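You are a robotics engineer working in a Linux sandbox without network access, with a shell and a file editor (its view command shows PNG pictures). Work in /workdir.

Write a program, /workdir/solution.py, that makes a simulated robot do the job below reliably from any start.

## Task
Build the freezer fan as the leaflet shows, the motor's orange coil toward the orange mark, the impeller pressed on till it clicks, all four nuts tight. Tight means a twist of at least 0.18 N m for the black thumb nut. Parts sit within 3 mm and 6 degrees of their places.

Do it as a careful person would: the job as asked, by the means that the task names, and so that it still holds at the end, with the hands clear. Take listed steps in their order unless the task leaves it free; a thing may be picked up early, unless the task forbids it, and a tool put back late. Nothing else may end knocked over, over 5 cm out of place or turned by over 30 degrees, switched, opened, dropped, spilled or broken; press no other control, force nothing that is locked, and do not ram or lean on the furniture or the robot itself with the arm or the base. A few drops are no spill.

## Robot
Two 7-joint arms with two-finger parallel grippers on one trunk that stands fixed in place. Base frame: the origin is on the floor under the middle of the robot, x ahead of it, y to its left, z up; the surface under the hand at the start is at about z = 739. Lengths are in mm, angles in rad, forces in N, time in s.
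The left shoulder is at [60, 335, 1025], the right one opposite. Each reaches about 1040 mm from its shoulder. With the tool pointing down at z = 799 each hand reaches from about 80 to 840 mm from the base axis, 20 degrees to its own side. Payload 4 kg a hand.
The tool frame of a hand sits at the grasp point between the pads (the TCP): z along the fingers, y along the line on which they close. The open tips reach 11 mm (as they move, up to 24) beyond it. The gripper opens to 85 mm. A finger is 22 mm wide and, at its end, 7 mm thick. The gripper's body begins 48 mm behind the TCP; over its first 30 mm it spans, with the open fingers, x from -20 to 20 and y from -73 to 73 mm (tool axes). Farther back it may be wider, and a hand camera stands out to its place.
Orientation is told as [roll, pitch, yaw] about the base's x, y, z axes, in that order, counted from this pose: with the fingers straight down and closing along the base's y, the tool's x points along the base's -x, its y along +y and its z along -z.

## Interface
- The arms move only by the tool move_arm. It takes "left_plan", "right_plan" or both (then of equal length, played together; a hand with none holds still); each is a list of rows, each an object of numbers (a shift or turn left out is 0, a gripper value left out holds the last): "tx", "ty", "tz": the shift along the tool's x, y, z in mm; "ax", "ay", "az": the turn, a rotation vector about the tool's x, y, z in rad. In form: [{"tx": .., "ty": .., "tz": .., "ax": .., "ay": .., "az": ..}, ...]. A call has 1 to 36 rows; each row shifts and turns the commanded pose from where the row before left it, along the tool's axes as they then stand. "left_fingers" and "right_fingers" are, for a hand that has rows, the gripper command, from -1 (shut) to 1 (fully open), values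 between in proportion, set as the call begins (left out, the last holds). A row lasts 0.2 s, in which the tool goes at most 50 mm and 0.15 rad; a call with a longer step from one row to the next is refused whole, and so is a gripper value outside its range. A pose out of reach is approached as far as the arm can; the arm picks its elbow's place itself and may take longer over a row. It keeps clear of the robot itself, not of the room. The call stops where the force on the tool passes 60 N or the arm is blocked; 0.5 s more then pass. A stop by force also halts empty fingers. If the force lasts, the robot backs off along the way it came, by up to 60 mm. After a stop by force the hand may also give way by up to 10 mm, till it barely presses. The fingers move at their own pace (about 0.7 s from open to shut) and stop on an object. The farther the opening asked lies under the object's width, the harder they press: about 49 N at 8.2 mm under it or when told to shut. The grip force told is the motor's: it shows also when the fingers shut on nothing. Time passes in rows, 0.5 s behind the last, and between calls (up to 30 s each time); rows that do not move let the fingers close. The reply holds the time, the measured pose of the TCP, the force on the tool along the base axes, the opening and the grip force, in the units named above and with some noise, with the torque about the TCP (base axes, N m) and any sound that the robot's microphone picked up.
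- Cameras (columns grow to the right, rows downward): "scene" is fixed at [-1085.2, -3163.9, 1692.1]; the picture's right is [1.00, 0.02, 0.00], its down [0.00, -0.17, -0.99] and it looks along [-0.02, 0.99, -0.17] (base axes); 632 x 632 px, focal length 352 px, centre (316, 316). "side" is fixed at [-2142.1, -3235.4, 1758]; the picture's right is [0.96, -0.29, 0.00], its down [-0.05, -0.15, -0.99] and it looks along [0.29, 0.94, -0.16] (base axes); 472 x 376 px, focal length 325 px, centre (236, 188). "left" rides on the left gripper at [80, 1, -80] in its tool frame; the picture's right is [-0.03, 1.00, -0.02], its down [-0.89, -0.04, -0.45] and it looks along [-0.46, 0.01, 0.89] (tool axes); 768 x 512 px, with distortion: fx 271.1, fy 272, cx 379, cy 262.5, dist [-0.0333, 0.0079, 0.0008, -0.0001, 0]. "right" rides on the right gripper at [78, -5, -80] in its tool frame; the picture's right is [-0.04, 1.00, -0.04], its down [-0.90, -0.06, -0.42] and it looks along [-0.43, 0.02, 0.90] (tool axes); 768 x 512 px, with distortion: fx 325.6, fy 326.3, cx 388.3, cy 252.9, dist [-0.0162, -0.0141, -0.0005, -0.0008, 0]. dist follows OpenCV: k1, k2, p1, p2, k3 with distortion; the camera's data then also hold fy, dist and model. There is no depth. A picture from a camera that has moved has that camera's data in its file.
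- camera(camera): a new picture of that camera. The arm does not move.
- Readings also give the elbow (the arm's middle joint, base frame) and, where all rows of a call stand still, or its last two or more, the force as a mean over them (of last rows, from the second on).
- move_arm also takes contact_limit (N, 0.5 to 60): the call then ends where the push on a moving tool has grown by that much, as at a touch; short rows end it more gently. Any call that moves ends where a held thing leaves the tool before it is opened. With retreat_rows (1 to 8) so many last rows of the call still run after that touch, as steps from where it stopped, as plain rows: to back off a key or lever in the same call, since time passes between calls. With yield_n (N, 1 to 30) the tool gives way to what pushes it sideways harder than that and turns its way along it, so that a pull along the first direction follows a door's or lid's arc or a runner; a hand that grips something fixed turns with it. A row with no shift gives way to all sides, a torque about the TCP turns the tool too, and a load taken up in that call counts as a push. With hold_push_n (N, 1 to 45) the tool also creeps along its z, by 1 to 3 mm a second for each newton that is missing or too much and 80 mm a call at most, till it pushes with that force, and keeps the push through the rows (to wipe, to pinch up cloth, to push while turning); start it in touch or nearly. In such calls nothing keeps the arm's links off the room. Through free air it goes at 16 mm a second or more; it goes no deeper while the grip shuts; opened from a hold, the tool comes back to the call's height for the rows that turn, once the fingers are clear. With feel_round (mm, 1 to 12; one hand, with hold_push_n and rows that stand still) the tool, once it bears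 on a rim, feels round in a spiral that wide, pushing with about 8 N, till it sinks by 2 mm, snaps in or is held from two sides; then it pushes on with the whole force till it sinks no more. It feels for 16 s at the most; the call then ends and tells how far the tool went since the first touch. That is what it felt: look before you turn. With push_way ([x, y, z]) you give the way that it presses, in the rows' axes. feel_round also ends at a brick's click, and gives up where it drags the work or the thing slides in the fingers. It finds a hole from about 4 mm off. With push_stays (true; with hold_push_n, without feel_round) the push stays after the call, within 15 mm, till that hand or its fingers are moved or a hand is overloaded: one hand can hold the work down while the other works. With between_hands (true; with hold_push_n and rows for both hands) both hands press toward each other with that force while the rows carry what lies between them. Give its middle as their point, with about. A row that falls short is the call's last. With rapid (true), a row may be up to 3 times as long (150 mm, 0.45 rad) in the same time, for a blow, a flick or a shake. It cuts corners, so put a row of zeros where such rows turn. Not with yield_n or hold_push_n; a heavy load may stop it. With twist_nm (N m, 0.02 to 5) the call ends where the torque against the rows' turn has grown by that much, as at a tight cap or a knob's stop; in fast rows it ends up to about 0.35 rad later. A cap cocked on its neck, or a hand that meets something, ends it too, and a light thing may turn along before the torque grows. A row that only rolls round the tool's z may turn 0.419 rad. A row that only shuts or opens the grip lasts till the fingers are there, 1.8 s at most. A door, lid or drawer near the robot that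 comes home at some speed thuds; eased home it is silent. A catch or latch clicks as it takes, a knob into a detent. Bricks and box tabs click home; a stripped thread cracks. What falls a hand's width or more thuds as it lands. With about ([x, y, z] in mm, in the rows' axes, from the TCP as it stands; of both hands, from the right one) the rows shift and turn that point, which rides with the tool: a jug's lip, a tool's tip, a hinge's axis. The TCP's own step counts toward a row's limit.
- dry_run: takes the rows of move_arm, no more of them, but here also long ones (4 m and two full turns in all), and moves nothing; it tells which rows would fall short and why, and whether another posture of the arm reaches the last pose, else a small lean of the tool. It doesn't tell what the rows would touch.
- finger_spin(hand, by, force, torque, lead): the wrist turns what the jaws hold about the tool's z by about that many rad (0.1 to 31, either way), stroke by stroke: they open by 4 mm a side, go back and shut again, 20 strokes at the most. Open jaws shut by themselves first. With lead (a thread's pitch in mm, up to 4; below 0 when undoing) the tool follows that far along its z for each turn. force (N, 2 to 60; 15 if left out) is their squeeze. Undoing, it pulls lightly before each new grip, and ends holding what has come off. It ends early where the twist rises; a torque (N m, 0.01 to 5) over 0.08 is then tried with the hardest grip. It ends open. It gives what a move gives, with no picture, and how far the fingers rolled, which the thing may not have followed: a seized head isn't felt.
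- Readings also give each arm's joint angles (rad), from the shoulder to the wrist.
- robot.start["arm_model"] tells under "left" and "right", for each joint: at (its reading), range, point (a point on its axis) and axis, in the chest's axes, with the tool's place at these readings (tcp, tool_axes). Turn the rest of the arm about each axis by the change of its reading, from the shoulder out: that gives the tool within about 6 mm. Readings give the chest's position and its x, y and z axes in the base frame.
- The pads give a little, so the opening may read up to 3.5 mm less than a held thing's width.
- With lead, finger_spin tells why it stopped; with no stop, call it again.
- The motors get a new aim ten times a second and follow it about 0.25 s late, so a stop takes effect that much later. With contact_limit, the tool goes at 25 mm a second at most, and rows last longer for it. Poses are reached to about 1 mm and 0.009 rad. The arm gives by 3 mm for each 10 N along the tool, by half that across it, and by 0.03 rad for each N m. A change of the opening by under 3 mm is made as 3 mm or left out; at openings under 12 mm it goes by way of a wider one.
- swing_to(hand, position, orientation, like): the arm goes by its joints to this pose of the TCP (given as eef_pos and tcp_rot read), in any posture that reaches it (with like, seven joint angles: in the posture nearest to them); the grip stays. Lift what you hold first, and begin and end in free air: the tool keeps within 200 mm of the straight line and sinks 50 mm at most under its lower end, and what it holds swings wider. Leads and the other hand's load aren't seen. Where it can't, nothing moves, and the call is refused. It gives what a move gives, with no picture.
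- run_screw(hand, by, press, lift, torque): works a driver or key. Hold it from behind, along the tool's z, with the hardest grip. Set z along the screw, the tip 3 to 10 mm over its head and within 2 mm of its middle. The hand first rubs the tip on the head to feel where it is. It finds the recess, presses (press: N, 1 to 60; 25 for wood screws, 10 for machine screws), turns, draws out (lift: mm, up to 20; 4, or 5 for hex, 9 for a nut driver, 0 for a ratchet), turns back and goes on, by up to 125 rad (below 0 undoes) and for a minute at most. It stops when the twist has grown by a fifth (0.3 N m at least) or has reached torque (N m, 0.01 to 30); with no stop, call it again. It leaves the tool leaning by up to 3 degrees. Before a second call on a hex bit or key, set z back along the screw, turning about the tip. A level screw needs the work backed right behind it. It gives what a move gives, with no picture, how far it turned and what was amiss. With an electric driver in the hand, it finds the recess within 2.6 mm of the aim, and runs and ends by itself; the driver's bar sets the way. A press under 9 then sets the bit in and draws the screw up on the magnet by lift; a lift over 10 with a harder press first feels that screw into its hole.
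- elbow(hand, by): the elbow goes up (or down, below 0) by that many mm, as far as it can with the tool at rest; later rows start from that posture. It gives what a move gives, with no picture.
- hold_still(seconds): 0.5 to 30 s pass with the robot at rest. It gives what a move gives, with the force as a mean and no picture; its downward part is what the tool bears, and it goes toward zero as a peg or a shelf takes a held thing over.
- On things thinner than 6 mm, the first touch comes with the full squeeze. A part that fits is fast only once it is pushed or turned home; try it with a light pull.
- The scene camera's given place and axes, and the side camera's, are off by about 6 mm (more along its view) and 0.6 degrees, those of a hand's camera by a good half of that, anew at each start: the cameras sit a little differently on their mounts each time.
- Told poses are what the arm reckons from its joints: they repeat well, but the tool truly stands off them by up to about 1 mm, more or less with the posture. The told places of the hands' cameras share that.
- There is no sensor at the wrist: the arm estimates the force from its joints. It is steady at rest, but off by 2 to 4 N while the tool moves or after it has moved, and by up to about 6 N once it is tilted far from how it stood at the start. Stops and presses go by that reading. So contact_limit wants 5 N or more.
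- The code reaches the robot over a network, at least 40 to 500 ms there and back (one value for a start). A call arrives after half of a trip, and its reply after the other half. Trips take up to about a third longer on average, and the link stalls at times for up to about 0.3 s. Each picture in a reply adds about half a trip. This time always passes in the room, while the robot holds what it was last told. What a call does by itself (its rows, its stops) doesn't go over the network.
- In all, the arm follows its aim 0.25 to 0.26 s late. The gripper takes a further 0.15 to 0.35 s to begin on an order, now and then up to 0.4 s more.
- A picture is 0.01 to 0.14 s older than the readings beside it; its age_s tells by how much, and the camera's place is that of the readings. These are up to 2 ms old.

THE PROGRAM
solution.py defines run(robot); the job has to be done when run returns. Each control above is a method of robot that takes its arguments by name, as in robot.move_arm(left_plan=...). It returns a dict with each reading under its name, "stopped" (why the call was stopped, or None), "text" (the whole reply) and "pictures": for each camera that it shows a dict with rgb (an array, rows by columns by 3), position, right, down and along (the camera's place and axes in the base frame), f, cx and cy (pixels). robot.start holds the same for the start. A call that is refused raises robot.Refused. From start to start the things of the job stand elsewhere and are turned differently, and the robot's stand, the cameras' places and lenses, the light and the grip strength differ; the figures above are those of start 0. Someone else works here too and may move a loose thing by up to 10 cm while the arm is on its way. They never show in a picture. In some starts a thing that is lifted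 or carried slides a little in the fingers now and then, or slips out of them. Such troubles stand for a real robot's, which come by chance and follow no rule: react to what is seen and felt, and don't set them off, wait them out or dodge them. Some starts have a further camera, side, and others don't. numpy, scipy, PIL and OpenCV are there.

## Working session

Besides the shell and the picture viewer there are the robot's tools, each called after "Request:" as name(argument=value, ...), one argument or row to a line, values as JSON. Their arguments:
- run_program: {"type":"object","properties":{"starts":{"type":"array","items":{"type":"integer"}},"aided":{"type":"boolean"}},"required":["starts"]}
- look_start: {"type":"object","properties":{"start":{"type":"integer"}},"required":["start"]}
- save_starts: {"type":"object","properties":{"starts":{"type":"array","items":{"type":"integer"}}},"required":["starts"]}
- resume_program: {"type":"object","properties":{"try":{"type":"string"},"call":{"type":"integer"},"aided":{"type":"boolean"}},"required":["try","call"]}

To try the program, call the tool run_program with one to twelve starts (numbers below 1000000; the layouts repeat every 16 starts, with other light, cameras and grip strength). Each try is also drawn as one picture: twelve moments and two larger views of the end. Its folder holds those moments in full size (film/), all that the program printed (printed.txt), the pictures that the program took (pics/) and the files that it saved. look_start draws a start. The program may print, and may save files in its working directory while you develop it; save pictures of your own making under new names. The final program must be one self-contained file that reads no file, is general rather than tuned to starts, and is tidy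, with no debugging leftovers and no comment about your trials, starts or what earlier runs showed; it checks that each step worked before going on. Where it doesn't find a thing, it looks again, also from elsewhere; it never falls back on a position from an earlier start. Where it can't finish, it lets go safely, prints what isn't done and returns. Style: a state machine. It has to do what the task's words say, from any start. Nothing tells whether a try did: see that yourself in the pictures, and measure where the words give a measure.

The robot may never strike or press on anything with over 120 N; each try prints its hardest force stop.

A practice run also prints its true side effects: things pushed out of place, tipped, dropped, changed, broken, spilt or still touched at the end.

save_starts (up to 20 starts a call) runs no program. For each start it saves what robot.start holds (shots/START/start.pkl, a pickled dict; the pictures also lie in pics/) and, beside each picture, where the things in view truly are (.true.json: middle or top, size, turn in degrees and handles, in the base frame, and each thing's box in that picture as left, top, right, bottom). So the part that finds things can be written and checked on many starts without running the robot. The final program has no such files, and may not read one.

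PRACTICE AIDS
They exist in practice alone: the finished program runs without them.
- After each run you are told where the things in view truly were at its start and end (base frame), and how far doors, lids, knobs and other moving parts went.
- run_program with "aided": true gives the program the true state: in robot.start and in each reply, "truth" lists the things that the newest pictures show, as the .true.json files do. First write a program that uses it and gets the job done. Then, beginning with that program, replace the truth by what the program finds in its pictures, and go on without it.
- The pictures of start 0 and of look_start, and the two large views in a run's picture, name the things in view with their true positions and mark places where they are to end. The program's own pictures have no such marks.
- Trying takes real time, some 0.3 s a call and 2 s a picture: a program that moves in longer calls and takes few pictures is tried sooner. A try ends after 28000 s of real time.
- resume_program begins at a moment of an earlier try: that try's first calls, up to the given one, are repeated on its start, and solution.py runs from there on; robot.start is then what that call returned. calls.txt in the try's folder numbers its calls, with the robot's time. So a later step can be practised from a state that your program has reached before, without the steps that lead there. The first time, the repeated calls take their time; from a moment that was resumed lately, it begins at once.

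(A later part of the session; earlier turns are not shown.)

```bash
cd /workdir && cat src/f_arm.py src/h_space.py
```

```text
# -------------------------------------------------------------------------------------------- arms

UPPER_ARM, FOREARM, WRIST_TO_TCP = 420.8, 314.4, 309.5
LONGEST_STRETCH = 726.0
ELBOW_UP = (0, 0, 0, 1.8, 0, 1.3, 1.57)
WIDE_OPEN = 85.0
SQUEEZE, SLACK = 9.0, 10.0  # the opening lies so far under a part's width to grip it, and over it to pass it

Posture = namedtuple("Posture", "stretch bend sideways twist elbow")


def wrist_of(poses):
    return poses[..., :3, 3] - WRIST_TO_TCP * poses[..., :3, 2]


class Setback(Exception):
    """A step did not work; the job looks again and tries anew."""


class Link:
    """The robot's controls, with the newest readings and all sounds kept."""

    def __init__(self, robot):
        self.robot = robot
        self.readings = dict(robot.start)
        self.sounds = ""

    def call(self, control, **arguments):
        try:
            reply = getattr(self.robot, control)(**arguments)
        except self.robot.Refused as refusal:
            raise Setback(f"{control} was refused: {refusal}") from refusal
        self.readings.update(reply)
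        self.sounds += " ".join(row for row in reply["text"].splitlines() if row.startswith("heard"))
        return reply


def camera_pose(picture):
    axes = np.array([picture["right"], picture["down"], picture["along"]]).T
    return pose_of(picture["position"], Rotation.from_matrix(axes).as_matrix())


class Arm:
    """One arm, worked with its elbow up. Rows are relative, so the commanded pose is tracked in `aim`."""

    def __init__(self, link, name):
        self.link, self.name = link, name
        self.shoulder = np.add(link.readings["arm_model"][name]["point"][1], link.readings["chest position"])
        self.side = np.sign(self.shoulder[1])
        self.aim = self.pose
        self.mount = Mount()
        self.camera = inverse(self.pose) @ camera_pose(link.readings["pictures"][name])
        self.home = self.stance(np.array([290, self.side * 315, 1060]), PI)
        self.home_joints = self.home_elbow = None
        self.strained = 0  # so many moves in a row have run into a joint's end
        self.room = (-np.inf, np.inf)  # short of this x, the arm keeps within this y

    def read(self, what):
        return np.array(self.link.readings[f"{self.name}_{what}"], float)

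    @property
    def pose(self):
        return pose_of(self.read("eef_pos"), Rotation.from_euler("xyz", self.read("tcp_rot")).as_matrix() @ DOWN)

    @property
    def opening(self):
        return float(self.read("width"))

    @property
    def parked(self):
        return norm(self.aim[:3, 3] - self.home[:3, 3]) < 10

    def grips(self, width):
        return max(width - SQUEEZE + 0.5, 1.5) < self.opening < width + 3 and self.read("grasp_force") > 2

    def bearing(self, points):
        return np.arctan2(points[..., 1] - self.shoulder[1], points[..., 0] - self.shoulder[0])

    def stance(self, position, roll, lean=(0, 0, 0)):
        """A tool pose from its lean and its roll; at roll 0, the wrist's stop, the camera is on the shoulder's side."""
        leaning = turn(lean)
        wrist = position + leaning[:, 2] * WRIST_TO_TCP
        return pose_of(position, leaning @ turn(Z * (self.bearing(wrist) + roll)) @ DOWN)

    def roll_and_lean(self, pose):
        lean = swing(-Z, pose[:3, 2])
        roll = yaw_of(turn(lean).T @ pose[:3, :3] @ DOWN) - self.bearing(wrist_of(pose))
        about = PI + self.posture(pose).twist
        return about + wrap(roll - about), lean

    def posture(self, poses, outward=0.0):
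        """How the arm stands at each pose; the elbow swivels a little against the wrist's twist and lean."""
        fingers, camera_side = poses[..., :3, 2], poses[..., :3, 0]
        out = wrist_of(poses) - self.shoulder
        stretch, leftward = norm(out), unit(np.cross(Z, out))
        along = (UPPER_ARM ** 2 - FOREARM ** 2 + stretch[..., None] ** 2) / (2 * stretch[..., None])
        arch, upward = np.sqrt(np.maximum(UPPER_ARM ** 2 - along ** 2, 0)), np.cross(unit(out), leftward)
        forearm = unit(out - along * unit(out) - arch * upward)
        sideways = np.arctan2(dot(fingers, leftward), dot(fingers, np.cross(leftward, forearm)))
        twist = np.arctan2(dot(np.cross(camera_side, forearm), fingers), dot(forearm, camera_side))
        swivel = (self.side * (outward - 0.15) - 0.15 * twist - 0.5 * dot(fingers, leftward))[..., None]
        elbow = self.shoulder + along * unit(out) + arch * (np.cos(swivel) * upward + np.sin(swivel) * leftward)
        return Posture(stretch, np.arccos(dot(forearm, fingers).clip(-1, 1)), sideways, twist, elbow)

    def reaches(self, poses, lift=0.0):
        """Whether each pose, also when lifted, keeps the joints off their stops and the arm in its room."""
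        stretch, bend, sideways, twist, elbow = self.posture(poses, outward=0.25)
        wrist = wrist_of(poses)
        tests = [stretch > 300, stretch < LONGEST_STRETCH, bend > 0.3, bend < 1.92, np.abs(sideways) < 1.7,
                 np.abs(twist) < 2.75, wrist[..., 0] > 200, norm(wrist[..., :2] - self.home[:2, 3] * (1, -1)) > 220]
        tests += [(point[..., 0] - 60 > self.room[0]) | (point[..., 1] + 60 < self.room[1])
                  for point in (elbow, wrist, (poses @ self.camera)[..., :3, 3])]
        return np.all(tests, 0) & (self.reaches(raised(poses, lift)) if lift else True)

    def route(self, start, goal, step):
        """Poses on the straight way, rolling the way round that does not pass the wrist's stop."""
        (roll, lean), (last_roll, last_lean) = self.roll_and_lean(start), self.roll_and_lean(goal)
        count = max(1, int(np.ceil(norm(goal[:3, 3] - start[:3, 3]) / step)))
        while True:
            poses = [self.stance(start[:3, 3] + share * (goal[:3, 3] - start[:3, 3]), roll + share * (last_roll - roll),
                                 lean + share * (last_lean - lean)) for share in np.linspace(0, 1, count + 1)]
            if all(norm(rotvec_of(inverse(a) @ b)) < min(0.14, 0.03 * step) for a, b in itertools.pairwise(poses)):
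                return poses[1:]
            count += 1 + count // 8

    def play(self, poses, opening=None, **options):
        """Runs through the poses, one row each, and gives the last reply; it ends at the first stop."""
        if opening is not None:
            options[f"{self.name}_fingers"] = float(np.clip(2 * opening / WIDE_OPEN - 1, -1, 1))
        for first in range(0, len(poses), 36):
            rows, batch = [], poses[first:first + 36]
            for before, after in itertools.pairwise([self.aim, *batch]):
                change = inverse(before) @ after
                numbers = np.round([*change[:3, 3], *rotvec_of(change)], 6).tolist()
                rows.append(dict(zip(("tx", "ty", "tz", "ax", "ay", "az"), numbers)))
            reply = self.link.call("move_arm", **{f"{self.name}_plan": rows}, **options)
            self.strained = self.strained + 1 if "out of reach" in reply["text"] else 0
            if reply["stopped"] or self.strained or "hold_push_n" in options:
                self.aim = self.pose
                break
            self.aim = batch[-1]
        return reply

    def move(self, *goals, step=40.0, opening=None):
        """Goes through free air by way of the goals."""
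        poses = [self.aim]
        for goal in goals:
            poses += self.route(poses[-1], goal, step)
        reply = self.play([*poses[1:], goals[-1]], opening)
        if reply["stopped"] or self.strained:
            raise Setback(f"the {self.name} arm stopped on its way: {reply['stopped'] or 'out of reach'}")
        off = inverse(self.aim) @ self.pose
        self.aim = self.aim @ pose_of(0.5 * off[:3, 3], turn(0.5 * rotvec_of(off)))

    def feel(self, goal, limit=7.0, gently=12.0):
        """Goes straight to the goal, its last stretch slowly, or till it touches; gives the way that is left."""
        way = goal[:3, 3] - self.aim[:3, 3]
        poses = self.route(self.aim, pose_of(-gently * unit(way)) @ goal, 5.0) if norm(way) > gently + 5 else []
        reply = self.play(poses + self.route([self.aim, *poses][-1], goal, 2.0), contact_limit=limit)
        if self.strained or "left the tool" in reply["text"]:
            raise Setback(f"the {self.name} arm stopped on its way: {reply['stopped'] or 'out of reach'}")
        return float((goal[:3, 3] - self.pose[:3, 3]) @ unit(way))

    def press(self, force, **options):
        """Pushes straight down, however the hand leans."""
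        self.play([self.aim] * 5, hold_push_n=force, push_way=(-self.aim[2, :3]).round(4).tolist(), **options)

    def fingers(self, opening):
        self.play([self.aim] * 5, opening)

    def control(self, name, **arguments):
        reply = self.link.call(name, hand=self.name, **arguments)
        self.aim = self.pose
        return reply

    def swing_to(self, pose, like):
        orientation = Rotation.from_matrix(pose[:3, :3] @ DOWN).as_euler("xyz")
        self.control("swing_to", position=pose[:3, 3].tolist(), orientation=orientation.tolist(), like=list(map(float, like)))

    def unfold(self):
        """Swings from however the arm stands into the posture that all other moves keep, and parks."""
        self.swing_to(pose_of((350 - 50 * self.side, 335 * self.side, 1060), turn(Z * self.side * PI / 2) @ DOWN), ELBOW_UP)
        self.move(self.home, opening=WIDE_OPEN)
        self.home_joints, self.home_elbow = self.read("joint angles"), self.read("elbow")

    def twist_about(self, point):
        """The twist (N m) of the steady force on the hand, about the vertical through a point."""
        self.link.call("hold_still", seconds=2.5)
        tips = apply(self.pose, Z * (tip_reach(self.opening) - 6))
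        return np.cross(tips - point, self.read("mean force"))[2] / 1000

    def look(self):
        picture = self.link.call("camera", camera=self.name)["pictures"][self.name]
        return View(picture, self.mount, camera_pose(picture), self.pose, self.opening)


# ------------------------------------------------------------------------------------- free space


class Terrain:
    """The height of whatever stands on the bench. What keeps above it can also come and go straight up."""
    grid = Grid(1.5)

    def __init__(self, floor, clouds):
        self.maps = {0: np.float32(floor)[MAP.index(self.grid.points(0))]}
        for cloud in clouds:
            np.maximum.at(self.maps[0], self.grid.index(cloud), cloud[:, 2].astype(np.float32))

    def widened(self, margin):
        if margin not in self.maps:
            step = min(margin, 6)
            self.maps[margin] = cv2.dilate(self.widened(margin - step), disc(step / self.grid.cell))
        return self.maps[margin]

    def depth(self, poses, cloud, margin):
        """For each pose, how far the cloud dips into the terrain when that is widened by the margin."""
        heights, depths = self.widened(margin), [np.zeros(0)]
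        cloud = np.c_[cloud, np.ones(len(cloud))].astype(np.float32)
        for first in range(0, len(poses), 200):
            points = cloud @ np.asarray(poses[first:first + 200], np.float32)[:, :3].transpose(0, 2, 1)
            depths.append((heights[self.grid.index(points)] - points[..., 2]).max(1))
        return np.concatenate(depths)


@cache
def hand_cloud(opening):
    """Points on the fingers, the gripper's body, the cameras and the wrist, in the tool's frame."""
    body = [block(16, 18, -100, -66, (80, 0)), block(30, 10, -140, -85, (60, 0)), block(45, 48, -185, -130, (35, 0)),
            tube(48, -WRIST_TO_TCP - 40, -150)]
    solids = finger_solids(opening) + [solid.grown(4.0) for solid in body]
    return np.vstack([solid.cloud(4.0) if solid.pose[2, 3] > tip_reach(opening) - 30 else
                      solid.grown(2.0).cloud(7.0 if solid.pose[2, 3] > -100 else 20.0) for solid in solids])


def at_height(pose, z):
    return raised(pose, z - pose[2, 3])


def overpass(arm, start, goal, terrain, cloud, step):
    """Poses that go up, over all that is in the way with room to spare, and down to the goal."""
    poses = np.array([start, *arm.route(start, goal, step)])
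    needed = poses[:, 2, 3] + terrain.depth(poses, cloud, 18) + 14
    gone = norm(poses[:, :2, 3] - start[:2, 3]) + 4.0 * np.arange(len(poses))
    needed = (needed - 0.4 * np.maximum(np.abs(gone - gone[:, None]) - 1.5 * step, 0)).max(1)
    needed = np.minimum(np.maximum.accumulate(needed), np.maximum.accumulate(needed[::-1])[::-1])
    poses[:, 2, 3] = np.maximum(poses[:, 2, 3], needed)
    rise, sink = [[poses[end]] * 2 * int(poses[end, 2, 3] > pose[2, 3] + 1) for end, pose in ((0, start), (-1, goal))]
    return [*rise, *poses[1:], *sink[1:], goal]


def travel(arm, goal, terrain, load=None, opening=None):
    """Takes the hand, and the load given in its frame, over the terrain; the fingers move once it is clear."""
    clouds = [hand_cloud(round(width)) for width in {arm.opening, arm.opening if opening is None else opening}]
    step = 25.0 if load else 45.0
    poses = overpass(arm, arm.aim, goal, terrain, np.vstack(clouds + ([load.cloud[::3]] if load else [])), 0.85 * step)
    if opening is not None and norm(poses[0][:2, 3] - arm.aim[:2, 3]) < 0.1 and abs(opening - arm.opening) > 3:
        arm.move(poses[0], step=step)
    arm.move(*poses, step=step, opening=opening)


LEANS = [np.zeros(3)] + [polar(size, angle) for size in (0.22, 0.45, 0.7) for angle in np.arange(10) * TAU / 10]
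SIGHT = turn(-Y * 0.38) @ Z


def stances(arm, position):
    return np.array([arm.stance(position, roll, lean) for roll in np.linspace(0.8, TAU - 0.8, 13) for lean in LEANS])


def eased(arm, pose, lift=0.0):
    """The pose, with its lean changed no more than it takes for the arm to reach it."""
    roll, lean = arm.roll_and_lean(pose)
    poses = np.array([arm.stance(pose[:3, 3], roll, lean + 0.6 * change) for change in LEANS])
    return poses[arm.reaches(poses, lift).argmax()]


def lean_of(poses):
    return np.arccos(-poses[..., 2, 2].clip(-1, 1))


def outlook(arm, target, distance, terrain, earlier=()):
    """A free pose that shows the target clear of the open fingers, from another side than the earlier views."""
    ranges = distance + np.array([0, 30, 70, 120, 200])
    poses = np.repeat(stances(arm, target), len(ranges), 0)
    ranges, sights = np.resize(ranges, len(poses)), poses[:, :3, :3] @ SIGHT
    poses[:, :3, 3] = target - ranges[:, None] * sights - poses[:, :3, :3] @ arm.camera[:3, 3]
    free = arm.reaches(poses, 30)
    free[free] = terrain.depth(poses[free], hand_cloud(WIDE_OPEN)[::3], 18) < -15
    if not free.any():
        return None
    cost = (3 * np.maximum(np.arccos(-sights[:, 2]) - 0.5, 0) + 0.3 * lean_of(poses) + ranges / 90
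            + 0.15 * norm(rotvec_of(inverse(arm.aim) @ poses)) + norm(poses[:, :3, 3] - arm.aim[:3, 3]) / 1500)
    if earlier:
        cost -= 2.5 * np.minimum(np.min([norm(sights - unit(target - view.eye)) for view in earlier], 0), 0.75)
    return poses[np.where(free, cost, np.inf).argmin()]


HAND_BALLS = np.array([(0, 0, 10, 30), (0, 20, -25, 30), (0, -20, -25, 30), (0, 32, -55, 36), (0, -32, -55, 36),
                       (0, 0, -85, 48), (0, 0, -120, 52), (0, 0, -170, 62), (0, 0, -235, 60), (0, 0, -310, 65),
                       (80, 0, -85, 32), (55, 0, -150, 55)])


def balls(arm, poses):
    """For each pose, balls that cover the hand and the forearm: their middles and radii."""
    wrist, shares = wrist_of(poses)[:, None], np.linspace(0.2, 1, 5)[:, None]
    hand = HAND_BALLS[:, :3] @ poses[:, :3, :3].transpose(0, 2, 1) + poses[:, None, :3, 3]
    middles = np.hstack([hand, wrist + shares * (arm.posture(poses).elbow[:, None] - wrist)])
    return middles, np.broadcast_to(np.r_[HAND_BALLS[:, 3], 55 + 50 * shares[:, 0]], middles.shape[:2])


def clearances(arm, poses, other_arm, other_poses):
    """For each pose of one arm, the gap to the other arm in the nearest of its poses."""
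    middles, radii = balls(other_arm, other_poses)
    return np.array([(norm(own[:, None, None] - middles) - size[:, None, None] - radii).min()
                     for own, size in zip(*balls(arm, poses))])
```

```bash
cd /workdir && cat src/i_grasp.py src/k_plans.py
```

```text
# ------------------------------------------------------------------------------------------ grasps

INSETS = {8.0: 0.0, 4.5: 0.15, 3.0: 0.6, 1.7: 1.5}  # how far a pinch lies in from the pads' tips, and its cost
SHIFTS = {0.0: 0.0, 4.0: 0.25, -4.0: 0.25, 7.5: 0.8, -7.5: 0.8}  # how far it lies off the pads' middle
STEEPEST_LEAN = 1.12
CARRY_COST = 3.0

Holds = namedtuple("Holds", "tools widths costs")


@cache
def holds_of(model):
    """All ways to hold a part: the tool's poses in the part's frame, the widths there and the costs."""
    found = []
    for (middle, axis, width, reluctance), side in itertools.product(model.pinches, (1, -1)):
        hand = np.vstack([hand_cloud(round(width + gap)) for gap in (3, SLACK)])
        ahead = X if abs(axis[2]) > 0.9 else -Z
        for angle, inset in itertools.product(np.arange(ROUND) * TAU / ROUND, INSETS):
            fingers = turn(axis * angle) @ ahead
            pinch = pose_of(middle, np.c_[np.cross(side * axis, fingers), side * axis, fingers])
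            tools = [pinch @ pose_of((shift, 0, inset - tip_reach(width))) for shift in SHIFTS]
            near = hand[model.distance(apply(tools[0], hand)) < 8]
            found += [(tool, width, reluctance + INSETS[inset] + cost) for tool, cost in zip(tools, SHIFTS.values())
                      if (model.distance(apply(tool, near)) > 0).all()]
    return Holds(*map(np.array, zip(*found)))


@cache
def gripping_cloud(width):
    """The room that the hand takes while it closes on a thing; the corners of the finger tips come first."""
    tips = np.c_[corners_of(11, width / 2 + 4), np.full(4, tip_reach(width))]
    closed = hand_cloud(width)
    return np.vstack([tips, closed[closed[:, 2] > 10], hand_cloud(width + SLACK)])


class Site:
    """A pose of a part, and for each arm and hold the ways to have the hand there."""

    def __init__(self, part, terrain, arms, lift=90.0, lean_cost=1.0, turns=None):
        self.part, self.terrain, self.holds, self.checked = part, terrain, holds_of(part.model), set()
        self.bases = part.pose @ (part.model.turns if turns is None else turns)
        upward = np.einsum("ti,hij->htj", self.bases[:, 2, :3], self.holds.tools[:, :3, :3])
        hold, base = np.nonzero((upward[..., 2] < -np.cos(STEEPEST_LEAN)) & (np.abs(upward[..., 1]) < 0.22))
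        tools = self.bases[base] @ self.holds.tools[hold]
        cost = lean_cost * lean_of(tools) + 4 * np.abs(tools[:, 2, 1])
        for width in np.unique(self.holds.widths):
            alike = self.holds.widths[hold] == width
            cost[alike] += np.where(terrain.depth(tools[alike], gripping_cloud(round(width))[:4], 0) > -1, np.inf, 0)
        hold, base, tools, cost = (values[np.isfinite(cost)] for values in (hold, base, tools, cost))
        self.costs = {}
        for arm in arms:
            posture = arm.posture(tools)
            strain = 0.03 * posture.twist ** 2 + np.abs(posture.stretch - 520) / 1000 + 2 * np.maximum(0.6 - posture.bend, 0)
            self.costs[arm] = np.full(upward.shape[:2], np.inf, np.float32)
            self.costs[arm][hold, base] = np.where(arm.reaches(tools, lift), cost + strain, np.inf)
        self.least = {arm: costs.min(1) for arm, costs in self.costs.items()}

    def check(self, hold):
        """Adds to a hold's costs what the whole hand meets in the terrain; this is slow, so it waits till needed."""
        if hold not in self.checked:
            self.checked.add(hold)
            open_ways = np.isfinite([costs[hold] for costs in self.costs.values()]).any(0)
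            tools, cloud = self.bases[open_ways] @ self.holds.tools[hold], gripping_cloud(round(self.holds.widths[hold]))
            extra = sum(np.where(self.terrain.depth(tools, cloud, margin) > -1, cost, 0)
                        for margin, cost in ((1.5, np.inf), (4.5, 0.8), (12, 0.25)))
            for arm, costs in self.costs.items():
                costs[hold, open_ways] += extra
                self.least[arm][hold] = costs[hold].min()

    def base(self, arm, hold):
        """The one of the part's like poses in which the arm has that hold most easily."""
        return self.bases[self.costs[arm][hold].argmin()]


@dataclass
class Carry:
    """One move of a part in one grip; `load` is the part in the tool's frame."""
    arm: Arm
    load: Part
    width: float
    origin: np.ndarray
    target: np.ndarray
    cost: float
    to_seat: bool = False

    def tool_at(self, pose, above=0.0):
        return raised(pose @ inverse(self.load.pose), above)

    @property
    def held(self):
        return self.load.moved(self.arm.pose)

    @property
    def way_left(self):
        return self.held.middle[2] - Part(self.load.model, self.target).middle[2]


def best_carry(source, target, bias):
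    """The cheapest carry between two sites, or None; `bias` gives further costs of each arm's holds."""
    holds, arms = source.holds, list(bias)
    while True:
        totals = np.array([holds.costs + bias[arm] + source.least[arm] + target.least[arm] for arm in arms])
        side, hold = np.unravel_index(totals.argmin(), totals.shape)
        if np.isinf(totals.min()):
            return None
        if hold in source.checked and hold in target.checked:
            arm, load = arms[side], Part(source.part.model, inverse(holds.tools[hold]))
            return Carry(arm, load, holds.widths[hold], source.base(arm, hold), target.base(arm, hold), totals.min())
        source.check(hold)
        target.check(hold)


def first_carry(source, stopovers, seats, bias):
    """The first carry of the cheapest chain from the source to a seat, or None."""
    sites, carries = [source, *stopovers, *seats], {}
    first_seat = len(sites) - len(seats)
    costs = np.full((len(sites), len(sites)), np.inf)
    for a, b in itertools.product(range(first_seat), range(1, len(sites))):
        costs[a, b] = CARRY_COST + min((source.holds.costs + sites[a].least[arm] + sites[b].least[arm]).min() for arm in bias)
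    while True:
        totals, before = dijkstra(costs, indices=0, return_predecessors=True)
        chain = [first_seat + int(totals[first_seat:].argmin())]
        if np.isinf(totals[chain[0]]):
            return None
        while chain[0]:
            chain.insert(0, int(before[chain[0]]))
        unchecked = [leg for leg in itertools.pairwise(chain) if leg not in carries]
        if not unchecked:
            return replace(carries[0, chain[1]], to_seat=len(chain) == 2)
        for a, b in unchecked:
            carries[a, b] = best_carry(sites[a], sites[b], bias)
            costs[a, b] = CARRY_COST + carries[a, b].cost if carries[a, b] else np.inf


# ------------------------------------------------------------------------------------------- plans

UPRIGHT_REACH = 695.0  # so far from its shoulder a hand can stand straight over a nut
CROSSING = 15.0  # a hand that reaches farther across the fan's middle leaves the other one little room


def gap_between(part, other):
    """The least gap between a part, at its place or on its way straight up from there, and another."""
    column = part.cloud[::7] + np.arange(0, 61, 15)[:, None, None] * Z
    return other.model.distance(apply(inverse(other.pose), column)).min()


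def plan_carry(scene, part, arms, bias):
    """The next carry of a part: to its seat if it is due, by way of a free spot if need be; else out of the way."""
    model = part.model
    sunk = float(np.clip(scene.bench.floor[MAP.index(part.middle)] - part.cloud[:, 2].min(), -2, 2))
    source, terrain = Site(part, scene.terrain(part, sunk), arms), scene.terrain(part)
    any_yaw = np.array([spun(TAU * k / ROUND) for k in range(ROUND)])
    steps = [step for step in scene.due if step.kind == model.name]
    seats = [Site(scene.seat(step), terrain, arms, STUD_TOP + 20 - step.height, 2.0, any_yaw if step is IMPELLER else None)
             for step in steps if all(gap_between(scene.seat(step), other) > 1.5 for other in scene.loose if other is not part)]
    if steps and not seats:
        return None
    direct = first_carry(source, [], seats, bias) if seats else None
    if direct and direct.cost < 2 * CARRY_COST:
        return direct
    stopovers = [Site(Part(model, model.lying(rest, yaw, spot)), terrain, arms)
                 for spot in scene.free_spots(part) for rest in model.faces[:1 if part.upright else None]
                 for yaw in np.arange(0, model.sector(rest), PI / 3)]
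    if seats:
        return first_carry(source, stopovers, seats, bias)
    aside = first_carry(source, [], stopovers, bias) if stopovers else None
    return aside and replace(aside, to_seat=False)


def overreach(studs, arms, crossing=np.inf):
    """By how much the worst stud lies beyond upright reach, if a hand may cross the fan's middle only so far."""
    beside = studs[..., 1] - studs[..., 1].mean(-1, keepdims=True)
    spans = [np.where(arm.side * beside > -crossing, norm(studs[..., :2] - arm.shoulder[:2]), np.inf) for arm in arms]
    return np.min(spans, 0).max(-1) - UPRIGHT_REACH


def studs_of(plate, height=0.0):
    return apply(plate.pose, np.c_[STUDS, np.full(4, height)] * plate.model.scale)


def nearer_place(scene, arms, margin):
    """The plate's pose after the short pull that brings all studs within reach, clear of the boards and the parts."""
    plate = scene.plate
    room = room_in(scene.bench.top & ~scene.bench.boards & ~footprint(scene.loose))
    rim, best = frame(79, 79, 0, step=8)[:, :3] * plate.model.scale, (np.inf, None)
    shifts = np.array(list(itertools.product(np.arange(-200, 1, 8.0), np.arange(-120, 121, 8.0), [0])))
    for yaw in np.linspace(-0.4, 0.4, 9):
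        gaps = np.array([room[MAP.index(apply(plate.pose @ spun(share * yaw), rim) + share * shifts[:, None])].min(1)
                         for share in np.linspace(0.1, 1, 10)])
        crowding = np.maximum(12 - gaps, 0) ** 2
        beyond = overreach(studs_of(Part(plate.model, plate.pose @ spun(yaw))) + shifts[:, None], arms, CROSSING)
        costs = (norm(shifts) + 150 * abs(yaw) + 12 * np.maximum(beyond + margin, 0)
                 + 3 * crowding.mean(0) + crowding[-1] + 300 * (gaps == 0).sum(0))
        if costs.min() < best[0]:
            best = costs.min(), pose_of(shifts[costs.argmin()]) @ plate.pose @ spun(yaw)
    return best[1]


def plan_slide(scene, goal, bias):
    """The carry that slides the fan till the plate has the goal's pose; `bias` gives a model's further costs."""
    handle = scene.placed(GUARD) if GUARD in scene.fitted else scene.plate
    terrain, costs = scene.terrain(GUARD if GUARD in scene.fitted else handle), bias(handle.model)
    ends = handle, handle.moved(goal @ inverse(scene.plate.pose))
    return best_carry(*(Site(end, terrain, list(costs), 50, turns=pose_of()[None]) for end in ends), costs)


def plan_poke(point, arms):
    """The arm and the pose, as upright as can be, that set the shut finger tips on a point."""
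    options = []
    for arm in arms:
        tools = stances(arm, point) @ pose_of(-Z * tip_reach(0))
        posture = arm.posture(tools)
        costs = 10 * lean_of(tools) + 0.03 * posture.twist ** 2 + posture.stretch / 200 + 0.4 * arm.parked
        options += [(cost, arm, tool) for cost, tool, able in zip(costs, tools, arm.reaches(tools, 60)) if able]
    if not options:
        raise Setback("no hand reaches the spot to press")
    return min(options, key=lambda option: option[0])[1:]


def over_nut(arm, nut, roll=PI):
    """The upright pose with the pads around a nut's wheel."""
    return arm.stance(nut.pose[:3, 3] + Z * (4.5 + tip_reach(2 * nut.model.radius)), roll)


def steadying_holds(site, holder, spinner, swept):
    """The poses in which the holder pinches the site's nut, each after its cost, clear of the spinner's poses."""
    holds = np.flatnonzero((site.holds.costs < 0.2) & np.isfinite(site.least[holder]))
    for hold in holds:
        site.check(hold)
    costs = site.costs[holder][holds] + site.holds.costs[holds, None]
    hold, base = np.nonzero(np.isfinite(costs))
    tools = site.bases[base] @ site.holds.tools[holds[hold]]
    gaps = clearances(holder, tools, spinner, swept)
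    return [(cost + max(55 - gap, 0) / 15, tool) for cost, gap, tool in zip(costs[hold, base], gaps, tools) if gap > 12]


def plan_tightening(scene, step, arms):
    """Which hand spins a nut, which one steadies the fan by another nut, and in what pose; or None."""
    nut, options = scene.placed(step), []
    sites = [Site(scene.placed(other), scene.terrain(other), arms, 40, 0.3) for other in NUTS if other is not step]
    for (spinner, holder), site in itertools.product((arms, arms[::-1]), sites):
        grip = over_nut(spinner, nut)
        if spinner.reaches(grip, 30):
            swept = np.array([*spinner.route(spinner.home, raised(grip, 30), 45),
                              *(over_nut(spinner, nut, roll) for roll in np.arange(16) * TAU / 16)])
            ease = norm(site.part.middle - nut.middle) / 100 - spinner.posture(grip).stretch / 200
            options += [(cost - ease, spinner, holder, tool) for cost, tool in steadying_holds(site, holder, spinner, swept)]
    return min(options, key=lambda option: option[0])[1:] if options else None
```

```bash
cd /workdir && cat dev/wrap.py dev/build.sh dev/rbuild.sh dev/resume.py dev/lg.sh dev/seg.sh dev/ed.py; ls dev
```

```text
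# ---- development wrapper
import time as _t, pickle as _pk, traceback as _tb, resource as _rs, sys as _sys
np.set_printoptions(precision=2,suppress=True,linewidth=220)
_LOG=open('log.txt','w'); _T0=_t.time(); _print=print
class _D: n=0; pics=0; truth={}; views=[]; job=None; last=[]
def log(*a): _print(f'[{_D.n} p{_D.pics}]',*a,file=_LOG,flush=True)
def print(*a): _print(*a); log('>>>',*a)
def _ps(p): return f'{p[:3,3].round(1)} y{np.degrees(yaw_of(p)):.1f} t{np.degrees(tilt_of(p)):.1f}'
def _tr(part):
    ts=[t for t in _D.last if t['name'].endswith(part.model.name.replace('fan','plate')) and 'centre' in t]
    if not ts: return ''
    c=apply(part.pose,(part.model.cloud.min(0)+part.model.cloud.max(0))/2); t=min(ts,key=lambda t:norm(t['centre']-c))
    return f"TRUTH d={(c-t['centre']).round(1)} y{t.get('yaw')} t{t.get('tilt')}"
_call=Link.call
def _logged(self,control,**a):
    t=_t.time(); _D.n+=1; r=_call(self,control,**a)
    if control=='camera':
        _D.pics+=1; _D.last=r.get('truth',[])
        for x in _D.last:
            if 'centre' in x: _D.truth[(x['name'],tuple(np.round(np.array(x['centre'])/3)))]=x
    else:
        h=a.get('hand') or ('left' if 'left_plan' in a else 'right')
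        ex=[l for l in r['text'].split('\n') if not l.startswith(('time_s','left_','right_','chest')) and 'allow a turn' not in l]
        log(f"   {r['time_s']} {h[0]} {control[:6]}",{k.replace(h+'_',''):(len(v) if k.endswith('plan') else np.round(v,2).tolist()) for k,v in a.items() if k!='hand'},r[h+'_eef_pos'],r[h+'_tcp_rot'],'F',r[h+'_ft_force'],'Mz',r[h+'_moment'][2],'w',r[h+'_width'],r[h+'_grasp_force'],' | '.join(ex).replace("the force on the tool changed by as much as was asked; the commanded pose now lies on the row's line, as far along as the tool got",'TOUCH'),f'({_t.time()-t:.1f}s)')
    return r
Link.call=_logged
def _after(owner,name,fn):
    f=getattr(owner,name) if owner else globals()[name]
    def g(*a,**k):
        t=_t.process_time(); r=f(*a,**k)
        try: m=fn(r,*a,**k)
        except Exception: m=_tb.format_exc()
        if m: log(f' {name}:',m,f'({_t.process_time()-t:.1f}s)')
        return r
    g.__name__=name
    if owner: setattr(owner,name,g)
    else: globals()[name]=g
def _looked(v,arm):
    v.n=_D.pics; _D.views.append(dict(n=_D.pics,call=_D.n,hand=arm.name,told=v.told,tool=v.tool,opening=v.opening,error=arm.mount.error,truth=_D.last,elbow=arm.read('elbow'),q=arm.read('joint angles'),scene=_brief(_D.job)))
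def _brief(j):
    S=j.scene; c=j.carry
    return S and dict(plate=S.plate.pose,scale=S.plate.model.scale,fitted={STEPS.index(k):v.pose for k,v in S.fitted.items()},loose=[(p.model.name,p.pose) for p in S.loose],load=c and (c.load.model.name,c.load.pose),clicked=j.clicked,tight=[STEPS.index(k) for k in j.tight])
_after(Arm,'look',_looked)
_after(Arm,'twist_about',lambda r,a,p:f"{r:.3f} F{a.read('mean force')} Mz {a.read('moment')[2]} | F{(o:=_D.job.arms[a is _D.job.arms[0]]).read('mean force')} Mz {o.read('moment')[2]}")
_after(Scene,'track',lambda r,S,v,h=():f'{r} {_ps(S.plate.pose)} s={support(Part(S.fan,S.plate.pose),v,[*S.loose,*h]):.2f} {_tr(S.plate)}')
_after(Scene,'identify',lambda r,S,p,v:f'{p.model.name} '+(f'{_ps(r.pose)} moved {norm(r.middle-p.middle):.1f} s={support(r,v,S.others(p)):.2f} {_tr(r)}' if r else f'NONE {_ps(p.pose)} {_tr(p)}'))
def _seated(r,S,st,v):
    p=r or refit(S.seat(st),v,S.others(st),RESTING)[0]
    return f'{st.kind} {bool(r)} off {_ps(inverse(S.seat(st).pose)@p.pose)} s={support(p,v,S.others(st)):.2f} {_tr(p)}'
_after(Scene,'seated',_seated)
def _stock(r,S,v,reg):
    _D.last=list(_D.truth.values())
    return ''.join(f'\n      {p.model.name} {_ps(p.pose)} {_tr(p)}' for p in S.loose) or 'none'
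_after(Scene,'take_stock',_stock)
_after(None,'in_hand',lambda r,l,v,o:f'shift {r.middle-l.middle} turn {np.degrees(rotvec_of(r.pose@inverse(l.pose)))} s={support(r.moved(v.tool),[v],o):.2f} {_tr(r.moved(v.tool))}')
def _carry(c,*a): return c and f'{c.arm.name} cost {c.cost:.2f} seat {c.to_seat} w{c.width:.1f} load {c.load.middle} lean {np.degrees([lean_of(c.tool_at(c.origin)),lean_of(c.tool_at(c.target))])} to {_ps(c.target)}' or 'NONE'
_after(None,'plan_carry',_carry); _after(None,'plan_slide',_carry)
_after(None,'plan_tightening',lambda r,*a:'NONE' if not r else f'spinner {r[0].name} hold {r[2][:3,3]} lean {np.degrees(lean_of(r[2])):.0f}')
_after(Worker,'map_bench',lambda b,j,v:f'level {b.level:.1f} front {b.front} boards {b.boards.sum()*9} leaflet {b.leaflet.pose[:3,3]} {b.leaflet.half} room {j.arms[0].room}')
_after(Scene,'measure_nut',lambda r,S,st,v:f'gap {r:.2f} s={support(S.placed(st),v,S.others(st)):.2f} {_tr(S.placed(st))}')
_after(Worker,'line_up',lambda r,j:f'off {j.carry.held.middle-Part(j.carry.load.model,j.carry.target).middle}')
_STATES=[]
_after(Worker,'true_heights',lambda r,j,a,*_:f'{a.name} mount {a.mount.error[:3,3]}')
_after(None,'caught',lambda r,p,v,o,l:r and f'{_ps(r.pose)} s={support(r,v,o):.2f} {_tr(r)}' or 'NONE')
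def _dump(j):
    b=j.scene and {k:(vars(v) if k=='leaflet' else v) for k,v in vars(j.scene.bench).items() if k!='leaflet_cloud'}
    _pk.dump(dict(bench=b,views=_D.views,truth=list(_D.truth.values()),states=_STATES,arms=[{k:(v.error if k=='mount' else v) for k,v in vars(a).items() if k!='link'} for a in j.arms]),open('state.pkl','wb'))
def _state(name):
    f=getattr(Job,name)
    def g(j):
        _D.job=j; log(f'== {name}  sim {j.link.readings.get("time_s")} real {_t.time()-_T0:.0f} cpu {_t.process_time():.0f} mem {_rs.getrusage(0).ru_maxrss//1000}')
        if name=='choose': _STATES.append((_D.n,_brief(j)))
        if name in('choose','report','recover'): _dump(j)
        if name=='choose' and STOP(j) or _t.time()-_T0>LIMIT and name in('choose','recover') and not getattr(j,'quit',0): j.quit=1; return j.retire if j.scene else None
        try: return f(j)
        except Exception as e:
            if not isinstance(e,Setback): print(_tb.format_exc()); _dump(j); return None
            raise
    g.__name__=name; setattr(Job,name,g)
for _n in [n for n,f in vars(Job).items() if callable(f) and n not in('__init__','run','done','failed','next_nut')]: _state(_n)
#!/bin/bash
# usage: build.sh 'stop condition on j' limit_seconds
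cd /workdir; (cat src/*.py dev/wrap.py; echo "STOP=lambda j: ${1:-False}"; echo "LIMIT=${2:-9000}") > solution.py; python -m py_compile solution.py && python -c "exec(open('/workdir/solution.py').read())" && rm -f log.txt && echo built
#!/bin/bash
# usage: rbuild.sh "[('RUN',CALL),...]" 'stop condition' limit [experiment.py]
cd /workdir; (cat src/*.py dev/wrap.py dev/resume.py $4; echo "POINTS=$1"; echo "STOP=lambda j: ${2:-False}"; echo "LIMIT=${3:-9000}") > solution.py; python -c "exec(open('/workdir/solution.py').read())" && rm -f log.txt && echo built
def run(robot):
    def when(rc): return next(float(l.split()[1]) for l in open(f'/workdir/runs/{rc[0]}/calls.txt') if l.split()[0]==str(rc[1]))
    RUN,CALL=min(POINTS,key=lambda rc:abs(when(rc)-robot.start['time_s']))
    D=_pk.load(open(f'/workdir/runs/{RUN}/state.pkl','rb'))
    j=Job.__new__(Job); j.link=Link(robot); j.arms=[]
    for a in D['arms']:
        arm=Arm.__new__(Arm); vars(arm).update(a); arm.mount=Mount(a['mount']); arm.link=j.link; arm.aim=arm.pose; arm.strained=0; j.arms.append(arm)
    bench=Bench.__new__(Bench); vars(bench).update(D['bench']); bench.leaflet=Solid(**bench.leaflet)
    b=dict(D['states'])[CALL]; _D.n=CALL
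    S=j.scene=Scene(bench,Part(plate_model().sized(b['scale']),b['plate']))
    S.loose=[Part(S.models[k],p) for k,p in b['loose']]
    for k,p in b['fitted'].items(): S.record(STEPS[k],Part(S.models[STEPS[k].kind],b['plate']@p))
    j.chance=np.random.default_rng(0); j.carry=j.part=j.step=None; j.setbacks=0; j.clicked=b['clicked']; j.tight=[STEPS[k] for k in b['tight']]
    j.survey=j.choose; _D.job=j
    if 'experiment' in globals(): experiment(j)
    else: j.run()
#!/bin/bash
# short log: lg.sh run [pattern]
grep -v " move_a \| swing_ \|^      \|== choose\|== plan" /workdir/runs/$1/log.txt | grep -E "${2:-.}" | sed -E 's/ +/ /g; s/\[ /[/g; s/ \]/]/g; s/\. /.0 /g' | cut -c1-${3:-170}
#!/bin/bash
# seg.sh run firstcall lastcall [width] : full log between two calls
awk -v a=$2 -v b=$3 '/^\[/{n=substr($1,2)+0} n>=a&&n<=b' /workdir/runs/$1/log.txt | grep -v "== choose\|== plan" | sed -E "s/ +/ /g; s/\[ /[/g; s/ \]/]/g; s/move_a //; s/\{'plan': /{/; s/'contact_limit'/cl/; s/'fingers'/f/; s/stopped in row/row/; s/, / /g; s/ \([0-9.]+s\)$//; s/'push_way': \[[^]]*\]//; s/ \((left|right) hand\)//; s/ sim [0-9].*//" | cut -c1-${4:-210}
import glob
def sub(f,a,b,n=1):
    f=glob.glob(f'/workdir/src/{f}_*.py')[0] if len(f)<3 else f
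    s=open(f).read(); assert s.count(a)==n,(f,a,s.count(a)); open(f,'w').write(s.replace(a,b))
def cut(f,a,z,b):
    """replace from a up to (not including) z"""
    f=glob.glob(f'/workdir/src/{f}_*.py')[0] if len(f)<3 else f
    s=open(f).read(); assert s.count(a)==1,(f,a,s.count(a)); i=s.index(a); j=s.index(z,i+1) if z else len(s); open(f,'w').write(s[:i]+b+s[j:])
ba0.py
ba1.py
base0.py
bench_points.pkl
build.sh
cam0.py
collect.py
data.py
dense0.py
dims.py
dims2.py
ed.py
exp1.py
exp2.py
exp3.py
exp4.py
expbase.py
fits.pkl
geo0.py
geoviews.pkl
head.py
ins.py
lg.sh
log.py
map.py
mont.py
mounts.pkl
nuts.py
points.pkl
rbuild.sh
replay.py
resume.py
seg.sh
show.sh
slips.py
t_bench.py
t_caught.py
t_find.py
t_hand.py
t_ident.py
t_plan.py
t_tight.py
wrap.py
zerr.py
```

```bash
cd /workdir && dev/seg.sh 018_start179 425 475 230
```

```text
[425 p156] 900.8 l {3} [665.6 39.3 885.1] [0.004 0.015 1.721] F [2.0 -0.1 -1.1] Mz -0.16 w 28.4 0.1
[426 p156] 902.9 l {7 f: 1.0} [679.1 68.9 864.0] [0.138 0.173 1.625] F [2.5 -0.2 -1.7] Mz -0.07 w 85.2 0.1
[428 p157] 906.3 l {12 f: 1.0} [645.4 84.7 856.9] [-0.442 0.096 0.831] F [2.7 1.0 -0.7] Mz -0.35 w 85.2 0.2
[429 p158] track: True [618.4 -26.5 733.5] y-171.2 t0.2 s=0.61 TRUTH d=[1.3 -0.4 3.2] y-171.0 t0
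[429 p158] seated: spacer True off [0.2 0.2 1.] y-8.0 t0.2 s=0.59 TRUTH d=[0.8 -0.4 2.3] y12.0 t0
[429 p158] >>> spacer fitted
[429 p158] == inspect
[430 p158] 909.5 l {9 f: 1.0} [549.6 316.1 838.3] [0.19 0.11 0.717] F [0.3 0.0 -0.2] Mz -0.09 w 85.2 0.2
[432 p159] 917.7 l {36 f: 1.0} [543.5 306.3 839.2] [-0.204 -0.068 -0.995] F [0.7 0.2 -0.8] Mz -0.1 w 85.2 0.0
[433 p159] 919.2 l {4 f: 1.0} [543.4 306.6 839.4] [-0.219 -0.025 -0.743] F [1.2 0.3 -1.1] Mz -0.18 w 85.2 0.1
[435 p160] 923.4 l {16 f: 1.0} [518.0 288.8 841.7] [-0.188 -0.119 -2.44] F [2.8 1.5 -1.6] Mz 0.06 w 85.2 0.1
[436 p161] identify: spacer [518.3 307.4 743.7] y-143.6 t0.0 moved 0.5 s=0.59 TRUTH d=[1.3 -1.6 3.2] y34.0 t0
[436 p161] plan_carry: left cost 1.36 seat True w18.4 load [-4.61 0. 33.74] lean [14.99 15.15] to [684.7 -75.1 740.2] y-126.2 t0.2
[436 p161] == pick
[437 p161] 927.4 l {8 f: -0.33} [516.3 303.3 829.0] [0.0 0.256 -1.983] F [0.1 -0.8 -1.9] Mz 0.01 w 28.8 0.0
[439 p162] 928.9 l {2} [515.3 303.0 828.9] [0.0 0.256 -1.983] F [0.3 -0.1 -1.7] Mz -0.06 w 28.8 0.1
[440 p162] 931.7 l {11 cl: 7.0} [515.8 303.6 800.7] [-0.003 0.265 -1.984] F [1.8 1.0 0.7] Mz 0.03 w 28.8 0.1
[441 p162] 934.0 l {5 f: -0.78} [515.5 303.6 800.7] [0.004 0.269 -1.983] F [1.5 0.4 -0.2] Mz 0.13 w 18.0 34.2
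[441 p162] == bring
[442 p162] 940.1 l {27} [681.7 -72.6 926.1] [-0.002 0.267 2.515] F [0.7 0.0 -1.1] Mz 0.0 w 18.0 33.7
[443 p163] track: True [616.7 -27. 732.6] y-171.0 t0.0 s=0.82 TRUTH d=[-0.3 -1. 2.3] y-171.0 t0
[443 p163] in_hand: shift [0.69 -0.18 0.33] turn [0.01 -0.6 0.04] s=0.61 TRUTH d=[-0.3 -1.2 3.4] y-69.0 t0
[443 p163] line_up: off [2.48 0.17 129.89]
[444 p163] 942.5 l {4} [679.5 -72.1 906.0] [-0.002 0.267 2.517] F [0.4 -0.2 -0.7] Mz -0.08 w 18.0 34.9
[445 p164] track: True [616.7 -27. 732.5] y-171.0 t0.0 s=0.79 TRUTH d=[-0.3 -0.9 2.2] y-171.0 t0
[445 p164] in_hand: shift [0.05 0.09 0.08] turn [-0.01 -0.39 -0.03] s=0.65 TRUTH d=[0.5 -0.8 3.3] y-69.0 t0
[445 p164] line_up: off [0.27 0.5 109.8]
[445 p164] == insert
[446 p164] 944.4 l {2} [678.8 -72.1 900.2] [0.0 0.279 2.508] F [0.7 1.5 -0.8] Mz -0.11 w 18.0 34.4
[447 p164] 946.7 l {8 cl: 7.0} [679.1 -72.4 884.1] [0.0 0.279 2.508] F [0.0 1.3 -1.0] Mz -0.16 w 18.0 34.4
[448 p165] track: True [616.7 -26.9 732.6] y-171.0 t0.0 s=0.87 TRUTH d=[-0.3 -0.9 2.3] y-171.0 t0
[448 p165] in_hand: shift [-0.02 -0.14 0.03] turn [-0.01 -0.15 -0.05] s=0.65 TRUTH d=[0.5 -1.3 3.4] y-69.0 t0
[448 p165] line_up: off [0.22 -0.12 87.87]
[449 p165] 953.0 l {23 cl: 7.0} [679.7 -72.5 799.1] [0.0 0.279 2.508] F [1.3 0.7 0.6] Mz -0.12 w 18.0 34.4 row 23: TOUCH
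[450 p166] track: True [616.4 -27.1 732.6] y-171.0 t0.0 s=0.56 TRUTH d=[-0.6 -1. 2.3] y-171.0 t0
[450 p166] in_hand: shift [0.09 -0.27 0.05] turn [-0.02 -0.03 -0.08] s=0.52 TRUTH d=[0.3 -1.3 3.4] y-69.0 t0
[450 p166] line_up: off [1.34 0.1 2.76]
[451 p166] 954.9 l {3 cl: 7.0} [678.9 -72.7 799.1] [-0.003 0.292 2.515] F [0.5 0.1 6.4] Mz -0.13 w 18.0 34.4
[452 p167] track: True [616.4 -27.5 732.6] y-170.9 t0.0 s=0.56 TRUTH d=[-0.7 -1.4 2.3] y-171.0 t0
[452 p167] in_hand: shift [0.19 0.21 0.08] turn [-0. -0.05 0.] s=0.50 TRUTH d=[-0. -0.9 3.4] y-69.0 t1
[452 p167] line_up: off [1.01 -0.23 2.84]
[453 p167] 956.5 l {1 cl: 7.0} [678.9 -72.7 799.1] [-0.003 0.292 2.515] F [0.6 0.1 6.0] Mz -0.12 w 18.0 34.3
[454 p167] 958.1 l {5 'hold_push_n': 14 } [679.9 -73.4 799.0] [-0.003 0.297 2.515] F [-1.2 1.8 13.5] Mz -0.08 w 18.0 34.4
[455 p168] track: True [616.4 -27.3 732.6] y-170.8 t0.0 s=0.56 TRUTH d=[-0.6 -1.3 2.3] y-171.0 t0
[455 p168] in_hand: shift [-0.44 -0.43 -0.11] turn [-0.02 -0.59 -0.12] s=0.53 TRUTH d=[1. -1.1 3.3] y-69.0 t0
[455 p168] line_up: off [1.92 -0.68 2.74]
[456 p168] 960.1 l {3 cl: 7.0} [679.9 -73.4 798.9] [-0.004 0.304 2.517] F [-0.7 2.0 18.4] Mz -0.06 w 18.0 33.7
[457 p168] 961.8 l {5 'hold_push_n': 22 } [680.0 -73.4 798.8] [-0.003 0.307 2.517] F [-2.7 3.3 22.0] Mz -0.04 w 18.0 34.3
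[458 p169] track: True [616.3 -27.4 732.6] y-170.7 t0.0 s=0.55 TRUTH d=[-0.7 -1.4 2.3] y-171.0 t0
[458 p169] in_hand: shift [-0.26 0.13 -0.06] turn [-0.02 -0.53 -0.11] s=0.51 TRUTH d=[1.1 -1.2 3.2] y-69.0 t0
[458 p169] line_up: off [1.97 -0.85 2.55]
[458 p169] >>> insert: the spacer sticks on its way down
[458 p169] == recover
[459 p169] 969.1 l {30} [513.3 303.7 812.8] [-0.026 0.304 -1.998] F [1.5 -2.4 -1.0] Mz 0.02 w 18.0 34.4
[460 p170] in_hand: shift [-0.47 1.18 -0.12] turn [0. -0.24 0.01] s=0.41 TRUTH d=[0.2 -1.4 2.1] y32.0 t1
[461 p170] 970.7 l {2} [513.2 303.5 808.4] [-0.019 0.307 -1.997] F [0.5 -0.5 -1.1] Mz 0.06 w 18.0 33.7
[462 p170] 972.5 l {8 cl: 5.5} [513.1 303.2 797.5] [-0.012 0.311 -1.993] F [1.7 1.0 -0.1] Mz 0.1 w 18.0 34.2 row 6: TOUCH
[463 p170] 974.6 l {5 f: -0.33} [513.1 303.2 797.5] [-0.012 0.311 -1.995] F [1.8 0.9 -0.6] Mz 0.1 w 28.1 0.2
[464 p170] 975.7 l {2} [512.8 303.8 829.2] [-0.012 0.311 -1.993] F [0.5 0.5 0.3] Mz -0.08 w 28.1 0.1
[465 p170] 980.0 l {14 f: 1.0} [612.1 -34.2 891.9] [-0.002 -0.002 -2.158] F [1.5 0.9 -1.9] Mz -0.03 w 85.2 0.1
[467 p171] 984.6 l {18 f: 1.0} [598.8 -37.7 890.7] [-0.199 -0.089 2.082] F [1.9 -0.3 -0.6] Mz -0.09 w 85.2 0.0
[469 p172] 988.8 l {16 f: 1.0} [612.0 -6.5 890.7] [-0.209 -0.075 0.272] F [2.6 0.8 -1.1] Mz -0.18 w 85.2 0.1
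[470 p173] track: False [616.3 -27.4 732.6] y-170.7 t0.0 s=0.11 TRUTH d=[92.3 -254.4 2.3] y-39.0 t0
[471 p173] 993.6 l {5 f: 1.0} [596.6 -32.5 965.9] [0.002 0.002 0.227] F [0.4 -0.7 -1.9] Mz -0.03 w 85.2 0.0
[473 p174] 999.4 l {24 f: 1.0} [637.4 9.5 962.4] [0.216 0.019 3.044] F [1.3 2.1 -0.7] Mz -0.14 w 85.2 0.0
[475 p175] 1003.4 l {14 f: 1.0} [583.8 4.4 961.5] [0.218 -0.017 -1.796] F [2.6 2.0 -0.5] Mz -0.27 w 85.2 0.0
```

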